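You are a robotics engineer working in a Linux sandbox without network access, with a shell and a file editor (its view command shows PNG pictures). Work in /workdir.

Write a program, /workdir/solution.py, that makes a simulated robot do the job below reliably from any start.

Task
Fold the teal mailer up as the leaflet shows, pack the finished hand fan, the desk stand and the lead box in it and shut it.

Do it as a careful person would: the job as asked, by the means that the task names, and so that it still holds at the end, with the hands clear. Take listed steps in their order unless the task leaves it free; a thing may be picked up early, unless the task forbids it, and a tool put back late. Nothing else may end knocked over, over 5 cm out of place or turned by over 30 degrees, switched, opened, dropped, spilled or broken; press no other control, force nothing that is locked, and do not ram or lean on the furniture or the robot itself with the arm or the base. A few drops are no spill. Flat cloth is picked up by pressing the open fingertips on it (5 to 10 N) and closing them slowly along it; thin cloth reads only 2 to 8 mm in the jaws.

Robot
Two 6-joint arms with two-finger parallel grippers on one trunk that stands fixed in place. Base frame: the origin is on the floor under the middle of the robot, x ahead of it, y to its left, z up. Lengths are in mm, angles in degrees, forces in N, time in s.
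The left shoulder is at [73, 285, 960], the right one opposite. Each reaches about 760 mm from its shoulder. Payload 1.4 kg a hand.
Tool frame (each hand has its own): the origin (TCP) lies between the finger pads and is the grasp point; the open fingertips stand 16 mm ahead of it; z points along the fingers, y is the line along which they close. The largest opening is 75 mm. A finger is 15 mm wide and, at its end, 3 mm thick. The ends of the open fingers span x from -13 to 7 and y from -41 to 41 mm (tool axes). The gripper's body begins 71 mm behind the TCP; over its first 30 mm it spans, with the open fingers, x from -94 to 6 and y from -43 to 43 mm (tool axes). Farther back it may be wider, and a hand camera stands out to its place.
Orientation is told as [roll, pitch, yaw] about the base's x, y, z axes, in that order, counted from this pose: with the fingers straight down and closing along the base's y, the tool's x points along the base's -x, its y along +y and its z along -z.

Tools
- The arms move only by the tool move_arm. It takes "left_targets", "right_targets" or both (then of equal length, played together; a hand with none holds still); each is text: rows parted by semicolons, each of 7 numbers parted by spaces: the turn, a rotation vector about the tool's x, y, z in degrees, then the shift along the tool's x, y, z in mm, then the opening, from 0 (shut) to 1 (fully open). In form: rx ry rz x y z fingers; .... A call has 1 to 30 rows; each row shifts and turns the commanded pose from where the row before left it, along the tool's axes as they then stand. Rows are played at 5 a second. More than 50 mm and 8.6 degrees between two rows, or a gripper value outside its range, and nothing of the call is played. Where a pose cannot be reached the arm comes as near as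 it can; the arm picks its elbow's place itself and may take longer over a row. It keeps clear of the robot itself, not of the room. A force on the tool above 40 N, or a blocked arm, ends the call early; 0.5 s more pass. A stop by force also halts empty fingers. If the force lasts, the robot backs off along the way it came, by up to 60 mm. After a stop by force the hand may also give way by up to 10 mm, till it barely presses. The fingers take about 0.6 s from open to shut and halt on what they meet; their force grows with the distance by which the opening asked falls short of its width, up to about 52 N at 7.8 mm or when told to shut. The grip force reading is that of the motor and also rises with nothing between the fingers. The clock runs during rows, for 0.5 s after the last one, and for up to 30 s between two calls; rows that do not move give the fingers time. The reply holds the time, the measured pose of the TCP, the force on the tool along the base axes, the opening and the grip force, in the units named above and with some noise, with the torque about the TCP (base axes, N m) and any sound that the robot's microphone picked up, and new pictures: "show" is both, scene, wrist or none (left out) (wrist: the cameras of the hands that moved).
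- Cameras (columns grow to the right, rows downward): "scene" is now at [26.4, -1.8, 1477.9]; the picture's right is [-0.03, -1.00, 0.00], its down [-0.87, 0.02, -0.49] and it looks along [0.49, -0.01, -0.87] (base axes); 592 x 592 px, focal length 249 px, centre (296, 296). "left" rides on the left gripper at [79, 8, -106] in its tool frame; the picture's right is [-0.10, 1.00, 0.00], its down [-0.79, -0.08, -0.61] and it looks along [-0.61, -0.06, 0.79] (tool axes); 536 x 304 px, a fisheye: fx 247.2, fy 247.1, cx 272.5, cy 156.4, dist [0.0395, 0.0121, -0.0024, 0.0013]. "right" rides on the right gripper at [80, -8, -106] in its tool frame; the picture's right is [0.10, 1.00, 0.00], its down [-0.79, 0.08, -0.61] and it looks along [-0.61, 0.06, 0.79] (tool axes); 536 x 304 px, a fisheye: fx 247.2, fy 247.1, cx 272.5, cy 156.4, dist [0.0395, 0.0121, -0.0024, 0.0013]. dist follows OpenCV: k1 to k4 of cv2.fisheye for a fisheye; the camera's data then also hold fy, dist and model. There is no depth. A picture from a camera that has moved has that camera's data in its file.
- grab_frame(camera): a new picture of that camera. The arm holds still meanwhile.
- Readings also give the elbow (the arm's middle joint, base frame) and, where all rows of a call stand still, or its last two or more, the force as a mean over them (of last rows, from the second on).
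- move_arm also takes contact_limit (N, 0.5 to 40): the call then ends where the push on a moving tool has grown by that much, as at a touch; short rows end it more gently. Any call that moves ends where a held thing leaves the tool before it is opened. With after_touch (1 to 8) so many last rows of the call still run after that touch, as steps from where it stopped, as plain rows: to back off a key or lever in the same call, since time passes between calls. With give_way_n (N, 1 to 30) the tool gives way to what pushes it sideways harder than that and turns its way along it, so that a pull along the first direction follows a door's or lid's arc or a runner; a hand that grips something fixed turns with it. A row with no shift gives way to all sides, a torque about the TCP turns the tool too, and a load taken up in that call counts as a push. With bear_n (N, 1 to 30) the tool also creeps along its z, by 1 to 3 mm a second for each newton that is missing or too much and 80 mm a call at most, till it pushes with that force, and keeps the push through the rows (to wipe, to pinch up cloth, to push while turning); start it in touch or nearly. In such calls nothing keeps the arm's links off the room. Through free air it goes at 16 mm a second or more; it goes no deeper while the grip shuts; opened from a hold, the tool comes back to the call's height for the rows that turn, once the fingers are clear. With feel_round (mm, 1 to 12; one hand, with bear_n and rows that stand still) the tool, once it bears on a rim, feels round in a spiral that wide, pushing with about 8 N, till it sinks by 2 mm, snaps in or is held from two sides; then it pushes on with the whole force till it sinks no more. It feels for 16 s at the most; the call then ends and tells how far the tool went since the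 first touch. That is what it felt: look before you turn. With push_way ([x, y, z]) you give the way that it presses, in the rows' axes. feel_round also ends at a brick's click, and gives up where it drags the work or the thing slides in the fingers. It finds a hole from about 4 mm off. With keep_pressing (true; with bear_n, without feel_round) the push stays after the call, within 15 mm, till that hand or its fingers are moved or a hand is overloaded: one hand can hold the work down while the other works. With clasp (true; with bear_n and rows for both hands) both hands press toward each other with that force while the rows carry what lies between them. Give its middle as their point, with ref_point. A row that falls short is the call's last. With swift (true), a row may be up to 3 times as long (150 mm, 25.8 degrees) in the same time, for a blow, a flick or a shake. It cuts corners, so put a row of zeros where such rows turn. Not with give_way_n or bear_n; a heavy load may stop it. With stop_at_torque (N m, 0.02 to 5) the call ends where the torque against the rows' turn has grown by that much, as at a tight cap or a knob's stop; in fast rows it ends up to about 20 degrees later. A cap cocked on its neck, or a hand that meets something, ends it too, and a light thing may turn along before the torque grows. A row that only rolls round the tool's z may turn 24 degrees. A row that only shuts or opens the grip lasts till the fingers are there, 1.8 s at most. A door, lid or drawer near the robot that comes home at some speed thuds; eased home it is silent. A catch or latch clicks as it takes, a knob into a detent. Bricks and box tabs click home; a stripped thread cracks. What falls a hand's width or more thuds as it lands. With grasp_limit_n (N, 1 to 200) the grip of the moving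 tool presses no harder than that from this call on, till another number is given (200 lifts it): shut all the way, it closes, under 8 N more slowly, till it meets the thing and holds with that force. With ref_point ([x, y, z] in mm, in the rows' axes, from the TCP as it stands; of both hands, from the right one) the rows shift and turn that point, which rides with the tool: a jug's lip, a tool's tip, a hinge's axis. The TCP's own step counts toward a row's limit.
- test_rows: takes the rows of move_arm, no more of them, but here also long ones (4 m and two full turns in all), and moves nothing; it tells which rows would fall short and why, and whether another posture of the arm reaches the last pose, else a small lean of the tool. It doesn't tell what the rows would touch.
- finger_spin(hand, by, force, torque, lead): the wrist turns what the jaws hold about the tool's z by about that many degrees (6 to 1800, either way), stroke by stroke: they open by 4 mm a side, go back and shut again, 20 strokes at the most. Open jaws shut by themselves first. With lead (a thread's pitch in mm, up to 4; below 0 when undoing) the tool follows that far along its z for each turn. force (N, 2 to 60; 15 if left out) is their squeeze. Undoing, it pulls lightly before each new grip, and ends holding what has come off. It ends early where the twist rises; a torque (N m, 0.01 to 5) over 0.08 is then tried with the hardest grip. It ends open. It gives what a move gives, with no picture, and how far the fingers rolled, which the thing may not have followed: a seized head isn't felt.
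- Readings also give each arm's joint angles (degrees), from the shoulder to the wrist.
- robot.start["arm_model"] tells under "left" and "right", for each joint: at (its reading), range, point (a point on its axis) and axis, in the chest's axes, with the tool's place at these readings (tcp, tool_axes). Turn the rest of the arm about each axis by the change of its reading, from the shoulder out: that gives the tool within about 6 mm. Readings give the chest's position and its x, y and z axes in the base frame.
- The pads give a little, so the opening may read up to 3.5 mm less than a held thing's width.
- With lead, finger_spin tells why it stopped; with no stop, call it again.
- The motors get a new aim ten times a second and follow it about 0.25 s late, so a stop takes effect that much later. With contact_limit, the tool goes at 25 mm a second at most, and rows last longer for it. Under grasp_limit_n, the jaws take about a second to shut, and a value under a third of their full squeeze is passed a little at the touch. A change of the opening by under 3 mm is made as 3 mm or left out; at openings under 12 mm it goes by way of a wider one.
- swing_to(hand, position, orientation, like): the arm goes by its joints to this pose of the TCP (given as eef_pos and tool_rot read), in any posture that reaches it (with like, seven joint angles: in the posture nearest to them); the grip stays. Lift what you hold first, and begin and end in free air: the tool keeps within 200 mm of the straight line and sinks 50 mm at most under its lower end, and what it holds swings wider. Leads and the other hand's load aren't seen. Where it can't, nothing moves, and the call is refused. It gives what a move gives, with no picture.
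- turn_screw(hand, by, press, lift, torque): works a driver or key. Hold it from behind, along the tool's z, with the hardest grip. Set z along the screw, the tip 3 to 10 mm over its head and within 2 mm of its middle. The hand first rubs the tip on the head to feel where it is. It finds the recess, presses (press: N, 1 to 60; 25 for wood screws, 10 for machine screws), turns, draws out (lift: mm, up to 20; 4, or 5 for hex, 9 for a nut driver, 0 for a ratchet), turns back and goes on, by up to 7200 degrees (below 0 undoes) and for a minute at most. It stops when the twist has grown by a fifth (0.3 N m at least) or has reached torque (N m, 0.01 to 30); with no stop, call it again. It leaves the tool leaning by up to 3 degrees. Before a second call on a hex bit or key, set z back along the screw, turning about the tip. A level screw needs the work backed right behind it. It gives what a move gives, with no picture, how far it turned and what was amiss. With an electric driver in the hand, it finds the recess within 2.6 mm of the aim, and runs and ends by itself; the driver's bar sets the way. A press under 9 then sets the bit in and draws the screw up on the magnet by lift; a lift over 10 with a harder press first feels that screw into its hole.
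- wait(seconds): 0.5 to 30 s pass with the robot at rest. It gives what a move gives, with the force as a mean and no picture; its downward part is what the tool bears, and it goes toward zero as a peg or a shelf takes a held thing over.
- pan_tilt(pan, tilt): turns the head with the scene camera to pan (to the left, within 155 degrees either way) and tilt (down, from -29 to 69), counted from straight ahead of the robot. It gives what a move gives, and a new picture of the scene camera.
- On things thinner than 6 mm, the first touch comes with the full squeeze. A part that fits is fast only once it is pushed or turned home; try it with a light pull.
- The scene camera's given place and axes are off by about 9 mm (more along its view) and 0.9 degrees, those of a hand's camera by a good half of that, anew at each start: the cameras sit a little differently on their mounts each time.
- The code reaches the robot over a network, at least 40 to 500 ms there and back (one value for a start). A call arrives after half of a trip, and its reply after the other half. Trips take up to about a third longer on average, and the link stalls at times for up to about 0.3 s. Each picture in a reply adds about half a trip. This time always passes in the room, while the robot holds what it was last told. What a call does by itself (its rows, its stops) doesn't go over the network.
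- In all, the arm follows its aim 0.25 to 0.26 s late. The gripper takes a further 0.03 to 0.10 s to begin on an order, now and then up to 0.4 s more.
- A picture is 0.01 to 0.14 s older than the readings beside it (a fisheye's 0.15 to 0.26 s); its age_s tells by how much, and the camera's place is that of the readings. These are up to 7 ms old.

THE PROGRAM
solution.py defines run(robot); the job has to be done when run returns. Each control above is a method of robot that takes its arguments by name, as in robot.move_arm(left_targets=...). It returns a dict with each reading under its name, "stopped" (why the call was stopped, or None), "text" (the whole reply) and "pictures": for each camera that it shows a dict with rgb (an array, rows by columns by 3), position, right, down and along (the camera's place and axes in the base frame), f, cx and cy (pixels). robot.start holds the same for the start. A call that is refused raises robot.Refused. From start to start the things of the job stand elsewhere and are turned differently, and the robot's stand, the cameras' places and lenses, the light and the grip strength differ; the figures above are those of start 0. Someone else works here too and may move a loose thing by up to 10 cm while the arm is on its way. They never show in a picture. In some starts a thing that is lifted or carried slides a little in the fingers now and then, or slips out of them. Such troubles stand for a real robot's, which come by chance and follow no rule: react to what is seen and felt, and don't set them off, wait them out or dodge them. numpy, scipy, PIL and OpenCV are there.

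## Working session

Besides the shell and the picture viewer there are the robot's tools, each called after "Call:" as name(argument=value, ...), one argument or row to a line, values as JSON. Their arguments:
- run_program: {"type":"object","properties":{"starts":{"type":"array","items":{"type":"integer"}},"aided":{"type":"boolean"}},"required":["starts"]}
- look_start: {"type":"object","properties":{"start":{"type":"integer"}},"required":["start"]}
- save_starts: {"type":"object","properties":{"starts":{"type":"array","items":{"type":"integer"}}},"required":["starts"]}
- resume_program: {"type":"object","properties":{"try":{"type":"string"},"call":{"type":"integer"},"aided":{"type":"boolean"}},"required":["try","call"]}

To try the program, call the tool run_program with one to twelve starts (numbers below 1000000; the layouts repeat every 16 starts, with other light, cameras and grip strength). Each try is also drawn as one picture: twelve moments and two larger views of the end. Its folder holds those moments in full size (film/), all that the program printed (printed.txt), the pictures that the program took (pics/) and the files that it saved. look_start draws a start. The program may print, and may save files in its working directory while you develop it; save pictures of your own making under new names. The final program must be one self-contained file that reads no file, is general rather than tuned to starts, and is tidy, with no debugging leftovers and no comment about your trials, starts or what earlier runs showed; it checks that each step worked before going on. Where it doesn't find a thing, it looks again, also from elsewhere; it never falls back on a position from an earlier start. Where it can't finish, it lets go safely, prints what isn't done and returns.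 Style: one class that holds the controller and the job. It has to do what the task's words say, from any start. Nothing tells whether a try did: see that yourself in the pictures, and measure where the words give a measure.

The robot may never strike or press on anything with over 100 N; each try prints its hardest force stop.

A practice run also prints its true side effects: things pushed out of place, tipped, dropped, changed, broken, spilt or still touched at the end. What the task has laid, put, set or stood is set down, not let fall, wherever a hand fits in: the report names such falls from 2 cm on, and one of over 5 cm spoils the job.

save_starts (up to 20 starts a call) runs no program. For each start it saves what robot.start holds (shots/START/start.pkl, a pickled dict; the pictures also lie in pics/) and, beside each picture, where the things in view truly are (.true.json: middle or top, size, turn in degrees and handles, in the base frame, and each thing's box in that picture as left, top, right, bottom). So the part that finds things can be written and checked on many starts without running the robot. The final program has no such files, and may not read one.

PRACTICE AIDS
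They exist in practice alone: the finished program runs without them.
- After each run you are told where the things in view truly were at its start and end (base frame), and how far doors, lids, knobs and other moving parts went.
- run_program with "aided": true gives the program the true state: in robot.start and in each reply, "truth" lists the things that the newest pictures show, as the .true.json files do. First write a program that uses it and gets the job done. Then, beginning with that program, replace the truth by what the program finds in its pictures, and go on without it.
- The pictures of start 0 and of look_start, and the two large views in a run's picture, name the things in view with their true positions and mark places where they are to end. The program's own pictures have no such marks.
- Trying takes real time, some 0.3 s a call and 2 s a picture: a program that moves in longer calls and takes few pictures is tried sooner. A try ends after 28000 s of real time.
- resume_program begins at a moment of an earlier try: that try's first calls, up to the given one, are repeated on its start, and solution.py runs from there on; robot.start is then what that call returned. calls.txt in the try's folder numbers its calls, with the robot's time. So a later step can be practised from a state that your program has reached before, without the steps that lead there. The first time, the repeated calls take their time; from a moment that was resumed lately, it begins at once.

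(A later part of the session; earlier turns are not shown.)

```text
truly, at the end (base frame, mm): teal mailer middle [406.0, -66.0, 742.0], turned -95.0 degrees; finished hand fan middle [723.0, 180.0, 762.0], turned 89.0 degrees; teal mailer inside top [410.0, -66.0, 743.0], turned -95.0 degrees; desk stand middle [617.0, -324.0, 753.0], turned 0.0 degrees; lead box middle [575.0, -397.0, 751.0], turned 175.0 degrees; teal mailer right inner wall middle [385.0, -282.0, 742.0], turned to -0.0 degrees (shut 90.0, open 0.0); black charging lead middle [429.0, 513.0, 742.0]; teal mailer right wall top middle [389.0, -247.0, 742.0], turned to 1.2 degrees (shut 90.0, open 0.0); teal mailer right front ear middle [298.0, -195.0, 742.0], turned to 1.3 degrees (shut 90.0, open 0.0); teal mailer right outer wall middle [392.0, -211.0, 741.0], turned to -0.0 degrees (shut 90.0, open 0.0); teal mailer right back ear middle [486.0, -213.0, 753.0], turned to 1.1 degrees (shut 90.0, open 0.0); folded orange t-shirt middle [510.0, -624.0, 769.0], turned -89.0 degrees; teal mailer left inner wall middle [427.0, 150.0, 742.0], turned to -0.1 degrees (shut 90.0, open 0.0); narrow black plug middle [551.0, 488.0, 745.0], turned -90.0 degrees; folded orange t-shirt middle [516.0, -632.0, 749.0], turned -91.0 degrees; teal mailer left front ear middle [325.0, 81.0, 742.0], turned to 0.1 degrees (shut 90.0, open 0.0)
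truly, parts that move: teal mailer left front ear turns from 90 (shut) to 0 (open) degrees: -0 at the start, -0 to 0.1 on the way, 0.1 at the end; teal mailer front wall turns from 90 (shut) to 0 (open) degrees: 0 at the start, 0 to 0 on the way, 0 at the end; teal mailer left outer wall turns from 90 (shut) to 0 (open) degrees: 0 at the start, -2.5 to 0.3 on the way, 0.1 at the end; teal mailer left wall top turns from 90 (shut) to 0 (open) degrees: 0 at the start, -0.1 to 0.3 on the way, -0.1 at the end; teal mailer left inner wall turns from 90 (shut) to 0 (open) degrees: 0 at the start, -0.1 to 0 on the way, -0.1 at the end; teal mailer left back ear turns from 90 (shut) to 0 (open) degrees: 0 at the start, 0 to 0.5 on the way, 0.4 at the end; teal mailer back wall turns from 90 (shut) to 0 (open) degrees: -0 at the start, -0.1 to 47.8 on the way, 19.8 at the end; teal mailer right front ear turns from 90 (shut) to 0 (open) degrees: -0 at the start, -0 to 3.6 on the way, 1.3 at the end
Stopped: the left hand cannot reach [616.  98. 821.]. Not done: fold up the back and front walls; fold in the ears and the side walls; pack the desk stand, the lead box and the hand fan; tuck in the wings and the flap and shut the lid.

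start 209: the program ran to its end; ended at 838 s after 462 calls; force stops 0; side effects: none; picture: runs/104_start209/film.png
truly, at the start (base frame, mm): teal mailer middle [417.0, -3.0, 741.0], turned -65.0 degrees; finished hand fan middle [507.0, 414.0, 762.0], turned 165.0 degrees; teal mailer inside top [420.0, -1.0, 743.0], turned -65.0 degrees; desk stand middle [375.0, -258.0, 753.0], turned -84.0 degrees; lead box middle [651.0, -118.0, 751.0], turned 3.0 degrees; teal mailer left wall top middle [339.0, 162.0, 741.0], turned to 0.0 degrees (shut 90.0, open 0.0); teal mailer left inner wall middle [324.0, 194.0, 741.0], turned to 0.0 degrees (shut 90.0, open 0.0); teal mailer left outer wall middle [355.0, 129.0, 741.0], turned to 0.0 degrees (shut 90.0, open 0.0); teal mailer front wall middle [330.0, -44.0, 741.0], turned to 0.0 degrees (shut 90.0, open 0.0); teal mailer left back ear middle [444.0, 163.0, 741.0], turned to 0.0 degrees (shut 90.0, open 0.0); teal mailer right front ear middle [390.0, -169.0, 741.0], turned to -0.0 degrees (shut 90.0, open 0.0); teal mailer left front ear middle [272.0, 82.0, 741.0], turned to -0.0 degrees (shut 90.0, open 0.0); teal mailer right outer wall middle [479.0, -135.0, 741.0], turned to 0.0 degrees (shut 90.0, open 0.0); teal mailer left lid wing middle [537.0, 193.0, 741.0], turned to 0.0 degrees (shut 90.0, open 0.0); teal mailer right wall top middle [494.0, -167.0, 741.0], turned to 0.0 degrees (shut 90.0, open 0.0); teal mailer back wall middle [504.0, 38.0, 741.0], turned to -0.0 degrees (shut 90.0, open 0.0)
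truly, at the end (base frame, mm): finished hand fan middle [396.0, -17.0, 765.0], turned -91.0 degrees; folded orange t-shirt middle [453.0, -488.0, 769.0], turned -89.0 degrees; folded orange t-shirt middle [463.0, -489.0, 749.0], turned -91.0 degrees; black charging lead middle [379.0, 663.0, 742.0]; teal mailer right wall top middle [415.0, -129.0, 807.0], turned to 80.6 degrees (shut 90.0, open 0.0); teal mailer right outer wall middle [415.0, -133.0, 774.0], turned to 89.6 degrees (shut 90.0, open 0.0); teal mailer right inner wall middle [415.0, -126.0, 776.0], turned to 98.7 degrees (shut 90.0, open 0.0); narrow black plug middle [501.0, 639.0, 745.0], turned -90.0 degrees; teal mailer left wall top middle [419.0, 91.0, 807.0], turned to 83.0 degrees (shut 90.0, open 0.0); teal mailer left outer wall middle [419.0, 94.0, 774.0], turned to 89.6 degrees (shut 90.0, open 0.0); teal mailer left inner wall middle [419.0, 87.0, 775.0], turned to 96.4 degrees (shut 90.0, open 0.0); teal mailer left lid wing middle [419.0, 83.0, 780.0], turned to 89.1 degrees (shut 90.0, open 0.0); wide black plug middle [502.0, 686.0, 745.0], turned -90.0 degrees
truly, parts that move: teal mailer left wall top turns from 90 (shut) to 0 (open) degrees: 0 at the start, 0 to 83.4 on the way, 83 at the end; teal mailer left inner wall turns from 90 (shut) to 0 (open) degrees: 0 at the start, 0 to 112.3 on the way, 96.4 at the end; teal mailer left outer wall turns from 90 (shut) to 0 (open) degrees: 0 at the start, -0.1 to 89.6 on the way, 89.6 at the end; teal mailer front wall turns from 90 (shut) to 0 (open) degrees: 0 at the start, 0 to 107.8 on the way, 89.2 at the end; teal mailer left back ear turns from 90 (shut) to 0 (open) degrees: 0 at the start, -35.4 to 166 on the way, 89.6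 at the end; teal mailer right front ear turns from 90 (shut) to 0 (open) degrees: -0 at the start, -0 to 172 on the way, 89.8 at the end; teal mailer left front ear turns from 90 (shut) to 0 (open) degrees: -0 at the start, -0 to 3.2 on the way, 1 at the end; teal mailer right outer wall turns from 90 (shut) to 0 (open) degrees: 0 at the start, 0 to 90.6 on the way, 89.6 at the end
The mailer is folded, packed and shut.

start 210: the program ran to its end; ended at 312 s after 178 calls; force stops 0; side effects: none; picture: runs/104_start210/film.png
truly, at the start (base frame, mm): teal mailer middle [329.0, -9.0, 741.0], turned -69.0 degrees; finished hand fan middle [342.0, 334.0, 762.0], turned -59.0 degrees; teal mailer inside top [333.0, -7.0, 743.0], turned -69.0 degrees; desk stand middle [599.0, -308.0, 753.0], turned -109.0 degrees; lead box middle [393.0, -351.0, 751.0], turned -92.0 degrees; teal mailer left outer wall middle [277.0, 128.0, 741.0], turned to 0.0 degrees (shut 90.0, open 0.0); teal mailer left back ear middle [369.0, 155.0, 741.0], turned to 0.0 degrees (shut 90.0, open 0.0); teal mailer left wall top middle [264.0, 161.0, 741.0], turned to 0.0 degrees (shut 90.0, open 0.0); teal mailer left inner wall middle [251.0, 194.0, 741.0], turned to 0.0 degrees (shut 90.0, open 0.0); teal mailer back wall middle [420.0, 26.0, 741.0], turned to -0.0 degrees (shut 90.0, open 0.0); teal mailer right front ear middle [290.0, -172.0, 741.0], turned to -0.0 degrees (shut 90.0, open 0.0); teal mailer left front ear middle [191.0, 87.0, 741.0], turned to -0.0 degrees (shut 90.0, open 0.0); teal mailer right outer wall middle [382.0, -145.0, 741.0], turned to 0.0 degrees (shut 90.0, open 0.0); teal mailer left lid wing middle [464.0, 178.0, 741.0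], turned to 0.0 degrees (shut 90.0, open 0.0); teal mailer front wall middle [240.0, -43.0, 741.0], turned to 0.0 degrees (shut 90.0, open 0.0); teal mailer right wall top middle [395.0, -178.0, 741.0], turned to 0.0 degrees (shut 90.0, open 0.0)
truly, at the end (base frame, mm): teal mailer middle [329.0, -9.0, 741.0], turned -69.0 degrees; finished hand fan middle [342.0, 334.0, 762.0], turned -59.0 degrees; teal mailer inside top [333.0, -7.0, 743.0], turned -69.0 degrees; desk stand middle [599.0, -308.0, 753.0], turned -109.0 degrees; lead box middle [393.0, -351.0, 751.0], turned -92.0 degrees; black charging lead middle [279.0, 563.0, 742.0]; folded orange t-shirt middle [360.0, -574.0, 769.0], turned -89.0 degrees; folded orange t-shirt middle [366.0, -582.0, 749.0], turned -91.0 degrees; narrow black plug middle [401.0, 538.0, 745.0], turned -90.0 degrees; teal mailer left inner wall middle [251.0, 194.0, 741.0], turned to 0.0 degrees (shut 90.0, open 0.0); teal mailer right front ear middle [290.0, -172.0, 741.0], turned to -0.0 degrees (shut 90.0, open 0.0); teal mailer left wall top middle [264.0, 161.0, 741.0], turned to 0.0 degrees (shut 90.0, open 0.0); teal mailer right inner wall middle [408.0, -211.0, 741.0], turned to 0.0 degrees (shut 90.0, open 0.0); teal mailer right wall top middle [395.0, -178.0, 741.0], turned to 0.0 degrees (shut 90.0, open 0.0); teal mailer left back ear middle [369.0, 155.0, 741.0], turned to 0.0 degrees (shut 90.0, open 0.0); teal mailer left outer wall middle [277.0, 128.0, 741.0], turned to 0.0 degrees (shut 90.0, open 0.0)
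truly, parts that move: teal mailer left outer wall turns from 90 (shut) to 0 (open) degrees: 0 at the start, 0 to 0 on the way, 0 at the end; teal mailer left back ear turns from 90 (shut) to 0 (open) degrees: 0 at the start, 0 to 0 on the way, 0 at the end; teal mailer left wall top turns from 90 (shut) to 0 (open) degrees: 0 at the start, 0 to 0 on the way, 0 at the end; teal mailer left inner wall turns from 90 (shut) to 0 (open) degrees: 0 at the start, 0 to 0 on the way, 0 at the end; teal mailer back wall turns from 90 (shut) to 0 (open) degrees: -0 at the start, -0 to -0 on the way, -0 at the end; teal mailer right front ear turns from 90 (shut) to 0 (open) degrees: -0 at the start, -0 to -0 on the way, -0 at the end; teal mailer left front ear turns from 90 (shut) to 0 (open) degrees: -0 at the start, -0 to -0 on the way, -0 at the end; teal mailer right outer wall turns from 90 (shut) to 0 (open) degrees: 0 at the start, 0 to 0 on the way, 0 at the end
Stopped: the cameras could not be calibrated on the mailer. Not done: find the mailer and make room for it; fold up the back and front walls; fold in the ears and the side walls; pack the desk stand, the lead box and the hand fan; tuck in the wings and the flap and shut the lid.

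start 211: the program ran to its end; ended at 788 s after 437 calls; force stops 0; side effects: none; picture: runs/104_start211/film.png
truly, at the start (base frame, mm): teal mailer middle [350.0, 96.0, 741.0], turned -118.0 degrees; finished hand fan middle [426.0, 397.0, 762.0], turned -12.0 degrees; teal mailer inside top [353.0, 94.0, 743.0], turned -118.0 degrees; desk stand middle [368.0, -256.0, 753.0], turned 163.0 degrees; lead box middle [623.0, -174.0, 751.0], turned 146.0 degrees; teal mailer right back ear middle [369.0, -71.0, 741.0], turned to 0.0 degrees (shut 90.0, open 0.0); teal mailer right wall top middle [265.0, -65.0, 741.0], turned to 0.0 degrees (shut 90.0, open 0.0); teal mailer right outer wall middle [282.0, -33.0, 741.0], turned to 0.0 degrees (shut 90.0, open 0.0); teal mailer right inner wall middle [249.0, -96.0, 741.0], turned to 0.0 degrees (shut 90.0, open 0.0); teal mailer front wall middle [265.0, 141.0, 741.0], turned to 0.0 degrees (shut 90.0, open 0.0); teal mailer right lid wing middle [461.0, -106.0, 741.0], turned to 0.0 degrees (shut 90.0, open 0.0); teal mailer right front ear middle [201.0, 18.0, 741.0], turned to -0.0 degrees (shut 90.0, open 0.0); teal mailer left front ear middle [330.0, 263.0, 741.0], turned to -0.0 degrees (shut 90.0, open 0.0); teal mailer back wall middle [435.0, 51.0, 741.0], turned to -0.0 degrees (shut 90.0, open 0.0); teal mailer left outer wall middle [418.0, 225.0, 741.0], turned to 0.0 degrees (shut 90.0, open 0.0); teal mailer left wall top middle [435.0, 257.0, 741.0], turned to 0.0 degrees (shut 90.0, open 0.0)
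truly, at the end (base frame, mm): finished hand fan middle [400.0, -18.0, 765.0], turned -89.0 degrees; folded orange t-shirt middle [409.0, -477.0, 769.0], turned -89.0 degrees; folded orange t-shirt middle [416.0, -482.0, 749.0], turned -91.0 degrees; black charging lead middle [329.0, 663.0, 742.0]; narrow black plug middle [451.0, 639.0, 745.0], turned -90.0 degrees; teal mailer right wall top middle [421.0, -124.0, 807.0], turned to 83.3 degrees (shut 90.0, open 0.0); teal mailer right outer wall middle [421.0, -127.0, 774.0], turned to 89.6 degrees (shut 90.0, open 0.0); teal mailer right inner wall middle [421.0, -120.0, 775.0], turned to 96.0 degrees (shut 90.0, open 0.0); wide black plug middle [452.0, 686.0, 745.0], turned -90.0 degrees; teal mailer left wall top middle [420.0, 96.0, 807.0], turned to 80.2 degrees (shut 90.0, open 0.0); teal mailer left outer wall middle [420.0, 100.0, 774.0], turned to 89.7 degrees (shut 90.0, open 0.0); teal mailer left inner wall middle [420.0, 93.0, 776.0], turned to 99.1 degrees (shut 90.0, open 0.0); teal mailer left lid wing middle [420.0, 89.0, 780.0], turned to 89.1 degrees (shut 90.0, open 0.0)
truly, parts that move: teal mailer right back ear turns from 90 (shut) to 0 (open) degrees: 0 at the start, -46.6 to 141.7 on the way, 89.6 at the end; teal mailer right wall top turns from 90 (shut) to 0 (open) degrees: 0 at the start, 0 to 88.7 on the way, 83.3 at the end; teal mailer right outer wall turns from 90 (shut) to 0 (open) degrees: 0 at the start, -0.1 to 90.6 on the way, 89.6 at the end; teal mailer right inner wall turns from 90 (shut) to 0 (open) degrees: 0 at the start, 0 to 114.6 on the way, 96 at the end; teal mailer front wall turns from 90 (shut) to 0 (open) degrees: 0 at the start, 0 to 108 on the way,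 89.2 at the end; teal mailer right lid wing turns from 90 (shut) to 0 (open) degrees: 0 at the start, -19.4 to 117.5 on the way, 89.1 at the end; teal mailer right front ear turns from 90 (shut) to 0 (open) degrees: -0 at the start, -0 to 172 on the way, 89.8 at the end; teal mailer left front ear turns from 90 (shut) to 0 (open) degrees: -0 at the start, -0 to 172 on the way, 89.6 at the end
The mailer is folded, packed and shut.

start 223: the program ran to its end; ended at 863 s after 437 calls; force stops 0; side effects: none; picture: runs/104_start223/film.png
truly, at the start (base frame, mm): teal mailer middle [362.0, -72.0, 741.0], turned -90.0 degrees; finished hand fan middle [521.0, 265.0, 762.0], turned -39.0 degrees; teal mailer inside top [366.0, -72.0, 743.0], turned -90.0 degrees; desk stand middle [258.0, -361.0, 753.0], turned -4.0 degrees; lead box middle [552.0, -306.0, 751.0], turned 95.0 degrees; teal mailer left front ear middle [267.0, 67.0, 741.0], turned to -0.0 degrees (shut 90.0, open 0.0); teal mailer front wall middle [266.0, -72.0, 741.0], turned to 0.0 degrees (shut 90.0, open 0.0); teal mailer left outer wall middle [362.0, 74.0, 741.0], turned to 0.0 degrees (shut 90.0, open 0.0); teal mailer left wall top middle [363.0, 110.0, 741.0], turned to 0.0 degrees (shut 90.0, open 0.0); teal mailer right outer wall middle [361.0, -218.0, 741.0], turned to 0.0 degrees (shut 90.0, open 0.0); teal mailer right wall top middle [361.0, -254.0, 741.0], turned to 0.0 degrees (shut 90.0, open 0.0); teal mailer left inner wall middle [363.0, 145.0, 741.0], turned to 0.0 degrees (shut 90.0, open 0.0); teal mailer right front ear middle [266.0, -211.0, 741.0], turned to -0.0 degrees (shut 90.0, open 0.0); teal mailer right inner wall middle [361.0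, -289.0, 741.0], turned to 0.0 degrees (shut 90.0, open 0.0); teal mailer right back ear middle [457.0, -211.0, 741.0], turned to 0.0 degrees (shut 90.0, open 0.0); teal mailer left back ear middle [458.0, 66.0, 741.0], turned to 0.0 degrees (shut 90.0, open 0.0)
truly, at the end (base frame, mm): finished hand fan middle [401.0, -27.0, 765.0], turned -89.0 degrees; black charging lead middle [329.0, 563.0, 742.0]; folded orange t-shirt middle [408.0, -575.0, 769.0], turned -88.0 degrees; folded orange t-shirt middle [416.0, -582.0, 749.0], turned -91.0 degrees; narrow black plug middle [451.0, 538.0, 745.0], turned -90.0 degrees; wide black plug middle [452.0, 586.0, 745.0], turned -90.0 degrees; teal mailer right wall top middle [421.0, -134.0, 807.0], turned to 80.9 degrees (shut 90.0, open 0.0); teal mailer right outer wall middle [421.0, -138.0, 774.0], turned to 89.6 degrees (shut 90.0, open 0.0); narrow yellow plug middle [451.0, 673.0, 745.0], turned -90.0 degrees; teal mailer right inner wall middle [421.0, -131.0, 776.0], turned to 98.3 degrees (shut 90.0, open 0.0); teal mailer left wall top middle [417.0, 86.0, 807.0], turned to 85.0 degrees (shut 90.0, open 0.0); teal mailer left outer wall middle [417.0, 89.0, 774.0], turned to 89.6 degrees (shut 90.0, open 0.0); pink and blue fan jig middle [599.0, 543.0, 770.0], turned -90.0 degrees; teal mailer left inner wall middle [417.0, 82.0, 775.0], turned to 94.4 degrees (shut 90.0, open 0.0); teal mailer left lid wing middle [417.0, 78.0, 780.0], turned to 89.1 degrees (shut 90.0, open 0.0)
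truly, parts that move: teal mailer left front ear turns from 90 (shut) to 0 (open) degrees: -0 at the start, -0 to 158.6 on the way, 89.6 at the end; teal mailer front wall turns from 90 (shut) to 0 (open) degrees: 0 at the start, 0 to 108.4 on the way, 89.3 at the end; teal mailer left outer wall turns from 90 (shut) to 0 (open) degrees: 0 at the start, -0.2 to 90.4 on the way, 89.6 at the end; teal mailer left wall top turns from 90 (shut) to 0 (open) degrees: 0 at the start, 0 to 95.9 on the way, 85 at the end; teal mailer right outer wall turns from 90 (shut) to 0 (open) degrees: 0 at the start, -0.1 to 90.4 on the way, 89.6 at the end; teal mailer right wall top turns from 90 (shut) to 0 (open) degrees: 0 at the start, 0 to 81.3 on the way, 80.9 at the end; teal mailer left inner wall turns from 90 (shut) to 0 (open) degrees: 0 at the start, -0.1 to 107 on the way, 94.4 at the end; teal mailer right front ear turns from 90 (shut) to 0 (open) degrees: -0 at the start, -0 to 153.6 on the way, 89.6 at the end
The mailer is folded, packed and shut.

start 219: the program ran to its end; ended at 821 s after 435 calls; force stops 1, the hardest at 40 N; side effects: none; picture: runs/104_start219/film.png
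truly, at the start (base frame, mm): teal mailer middle [356.0, -35.0, 741.0], turned -70.0 degrees; finished hand fan middle [655.0, 382.0, 762.0], turned 68.0 degrees; teal mailer inside top [360.0, -34.0, 743.0], turned -70.0 degrees; desk stand middle [266.0, -300.0, 753.0], turned -37.0 degrees; lead box middle [560.0, -206.0, 751.0], turned 32.0 degrees; teal mailer left front ear middle [218.0, 61.0, 741.0], turned to -0.0 degrees (shut 90.0, open 0.0); teal mailer front wall middle [266.0, -69.0, 741.0], turned to 0.0 degrees (shut 90.0, open 0.0); teal mailer left outer wall middle [305.0, 102.0, 741.0], turned to 0.0 degrees (shut 90.0, open 0.0); teal mailer left wall top middle [292.0, 135.0, 741.0], turned to 0.0 degrees (shut 90.0, open 0.0); teal mailer left inner wall middle [280.0, 168.0, 741.0], turned to 0.0 degrees (shut 90.0, open 0.0); teal mailer right front ear middle [315.0, -198.0, 741.0], turned to -0.0 degrees (shut 90.0, open 0.0); teal mailer left back ear middle [397.0, 128.0, 741.0], turned to 0.0 degrees (shut 90.0, open 0.0); teal mailer right outer wall middle [407.0, -172.0, 741.0], turned to 0.0 degrees (shut 90.0, open 0.0); teal mailer right wall top middle [420.0, -206.0, 741.0], turned to 0.0 degrees (shut 90.0, open 0.0); teal mailer back wall middle [446.0, -1.0, 741.0], turned to -0.0 degrees (shut 90.0, open 0.0); teal mailer right inner wall middle [432.0, -239.0, 741.0], turned to 0.0 degrees (shut 90.0, open 0.0)
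truly, at the end (base frame, mm): finished hand fan middle [392.0, -15.0, 765.0], turned -89.0 degrees; folded orange t-shirt middle [410.0, -524.0, 769.0], turned -89.0 degrees; folded orange t-shirt middle [416.0, -532.0, 749.0], turned -91.0 degrees; black charging lead middle [329.0, 613.0, 742.0]; narrow black plug middle [451.0, 589.0, 745.0], turned -90.0 degrees; wide black plug middle [452.0, 636.0, 745.0], turned -90.0 degrees; teal mailer right wall top middle [415.0, -125.0, 807.0], turned to 79.2 degrees (shut 90.0, open 0.0); teal mailer right outer wall middle [415.0, -128.0, 774.0], turned to 89.7 degrees (shut 90.0, open 0.0); teal mailer right inner wall middle [415.0, -121.0, 776.0], turned to 100.0 degrees (shut 90.0, open 0.0); teal mailer left wall top middle [413.0, 95.0, 807.0], turned to 80.8 degrees (shut 90.0, open 0.0); teal mailer left outer wall middle [413.0, 99.0, 774.0], turned to 89.6 degrees (shut 90.0, open 0.0); teal mailer left inner wall middle [413.0, 92.0, 776.0], turned to 98.5 degrees (shut 90.0, open 0.0); teal mailer left lid wing middle [413.0, 88.0, 780.0], turned to 89.1 degrees (shut 90.0, open 0.0); narrow yellow plug middle [451.0, 724.0, 745.0], turned -90.0 degrees; pink and blue fan jig middle [599.0, 593.0, 770.0], turned -90.0 degrees
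truly, parts that move: teal mailer left front ear turns from 90 (shut) to 0 (open) degrees: -0 at the start, -0 to 159.7 on the way, 89.6 at the end; teal mailer front wall turns from 90 (shut) to 0 (open) degrees: 0 at the start, 0 to 108 on the way, 89.2 at the end; teal mailer left outer wall turns from 90 (shut) to 0 (open) degrees: 0 at the start, -0.1 to 90.4 on the way, 89.6 at the end; teal mailer left wall top turns from 90 (shut) to 0 (open) degrees: 0 at the start, 0 to 91.5 on the way, 80.8 at the end; teal mailer left inner wall turns from 90 (shut) to 0 (open) degrees: 0 at the start, 0 to 113.9 on the way, 98.5 at the end; teal mailer right front ear turns from 90 (shut) to 0 (open) degrees: -0 at the start, -0 to 161.1 on the way, 89.6 at the end; teal mailer left back ear turns from 90 (shut) to 0 (open) degrees: 0 at the start, -37.1 to 168.4 on the way, 89.6 at the end; teal mailer right outer wall turns from 90 (shut) to 0 (open) degrees: 0 at the start, 0 to 90.4 on the way, 89.7 at the end
The mailer is folded, packed and shut.

start 221: the program ran to its end; ended at 813 s after 414 calls; force stops 2, the hardest at 40 N; side effects: none; picture: runs/104_start221/film.png
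truly, at the start (base frame, mm): teal mailer middle [353.0, 143.0, 741.0], turned -79.0 degrees; finished hand fan middle [528.0, 488.0, 762.0], turned 8.0 degrees; teal mailer inside top [357.0, 144.0, 743.0], turned -79.0 degrees; desk stand middle [396.0, -185.0, 753.0], turned -11.0 degrees; lead box middle [501.0, -160.0, 751.0], turned 47.0 degrees; teal mailer left outer wall middle [325.0, 287.0, 741.0], turned to 0.0 degrees (shut 90.0, open 0.0); teal mailer right inner wall middle [394.0, -70.0, 741.0], turned to 0.0 degrees (shut 90.0, open 0.0); teal mailer left wall top middle [319.0, 322.0, 741.0], turned to 0.0 degrees (shut 90.0, open 0.0); teal mailer right front ear middle [285.0, -11.0, 741.0], turned to -0.0 degrees (shut 90.0, open 0.0); teal mailer right wall top middle [387.0, -35.0, 741.0], turned to 0.0 degrees (shut 90.0, open 0.0); teal mailer left front ear middle [233.0, 262.0, 741.0], turned to -0.0 degrees (shut 90.0, open 0.0); teal mailer right outer wall middle [380.0, 0.0, 741.0], turned to 0.0 degrees (shut 90.0, open 0.0); teal mailer left inner wall middle [312.0, 357.0, 741.0], turned to 0.0 degrees (shut 90.0, open 0.0); teal mailer left back ear middle [420.0, 297.0, 741.0], turned to 0.0 degrees (shut 90.0, open 0.0); teal mailer front wall middle [258.0, 125.0, 741.0], turned to 0.0 degrees (shut 90.0, open 0.0); teal mailer back wall middle [448.0, 162.0, 741.0], turned to -0.0 degrees (shut 90.0, open 0.0)
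truly, at the end (base frame, mm): finished hand fan middle [382.0, -19.0, 765.0], turned -87.0 degrees; folded orange t-shirt middle [408.0, -427.0, 769.0], turned -90.0 degrees; folded orange t-shirt middle [416.0, -433.0, 749.0], turned -92.0 degrees; black charging lead middle [329.0, 713.0, 742.0]; teal mailer right wall top middle [406.0, -128.0, 807.0], turned to 85.4 degrees (shut 90.0, open 0.0); teal mailer right outer wall middle [406.0, -132.0, 774.0], turned to 89.6 degrees (shut 90.0, open 0.0); teal mailer right inner wall middle [406.0, -124.0, 775.0], turned to 93.9 degrees (shut 90.0, open 0.0); teal mailer right lid wing middle [406.0, -120.0, 780.0], turned to 89.1 degrees (shut 90.0, open 0.0); narrow black plug middle [451.0, 688.0, 745.0], turned -90.0 degrees; teal mailer left wall top middle [396.0, 92.0, 807.0], turned to 81.0 degrees (shut 90.0, open 0.0); teal mailer left outer wall middle [396.0, 95.0, 774.0], turned to 89.6 degrees (shut 90.0, open 0.0); teal mailer left inner wall middle [397.0, 88.0, 776.0], turned to 98.3 degrees (shut 90.0, open 0.0); teal mailer left lid wing middle [397.0, 84.0, 780.0], turned to 89.1 degrees (shut 90.0, open 0.0)
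truly, parts that move: teal mailer left outer wall turns from 90 (shut) to 0 (open) degrees: 0 at the start, -1.2 to 90.5 on the way, 89.6 at the end; teal mailer right inner wall turns from 90 (shut) to 0 (open) degrees: 0 at the start, 0 to 106.7 on the way, 93.9 at the end; teal mailer left wall top turns from 90 (shut) to 0 (open) degrees: 0 at the start, 0 to 88.5 on the way, 81 at the end; teal mailer right front ear turns from 90 (shut) to 0 (open) degrees: -0 at the start, -0 to 172 on the way, 89.8 at the end; teal mailer right wall top turns from 90 (shut) to 0 (open) degrees: 0 at the start, 0 to 90.8 on the way, 85.4 at the end; teal mailer left front ear turns from 90 (shut) to 0 (open) degrees: -0 at the start, -0 to 89.6 on the way, 89.6 at the end; teal mailer right outer wall turns from 90 (shut) to 0 (open) degrees: 0 at the start, -0.1 to 90.6 on the way, 89.6 at the end; teal mailer left inner wall turns from 90 (shut) to 0 (open) degrees: 0 at the start, 0 to 112.6 on the way, 98.3 at the end
The mailer is folded, packed and shut.
```

```bash
cd /workdir; cat > /tmp/mont2.py <<'E'
import glob,sys,cv2,numpy as np
out=sys.argv[1]; idx=int(sys.argv[2])
tiles=[]
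for d in sys.argv[3:]:
    ps=sorted(glob.glob(d+'/pics/*_scene.png'))
    im=cv2.imread(ps[idx])
    c=im[190:400,190:430]
    c=cv2.resize(c,None,fx=1.9,fy=1.9,interpolation=cv2.INTER_CUBIC)
    cv2.putText(c,d.split('start')[1]+' '+ps[idx].split('/')[-1][:3],(5,20),0,0.7,(0,0,255),2)
    tiles.append(c)
while len(tiles)%4: tiles.append(np.zeros_like(tiles[0]))
cv2.imwrite(out,np.vstack([np.hstack(tiles[i:i+4]) for i in range(0,len(tiles),4)]))
E
python3 /tmp/mont2.py view/e104.png -1 runs/104_start*; python3 /tmp/mont2.py view/p104.png -11 runs/104_start{63,112,113,114,115,209,211,219,221,223}
```

```text
(no output)
```

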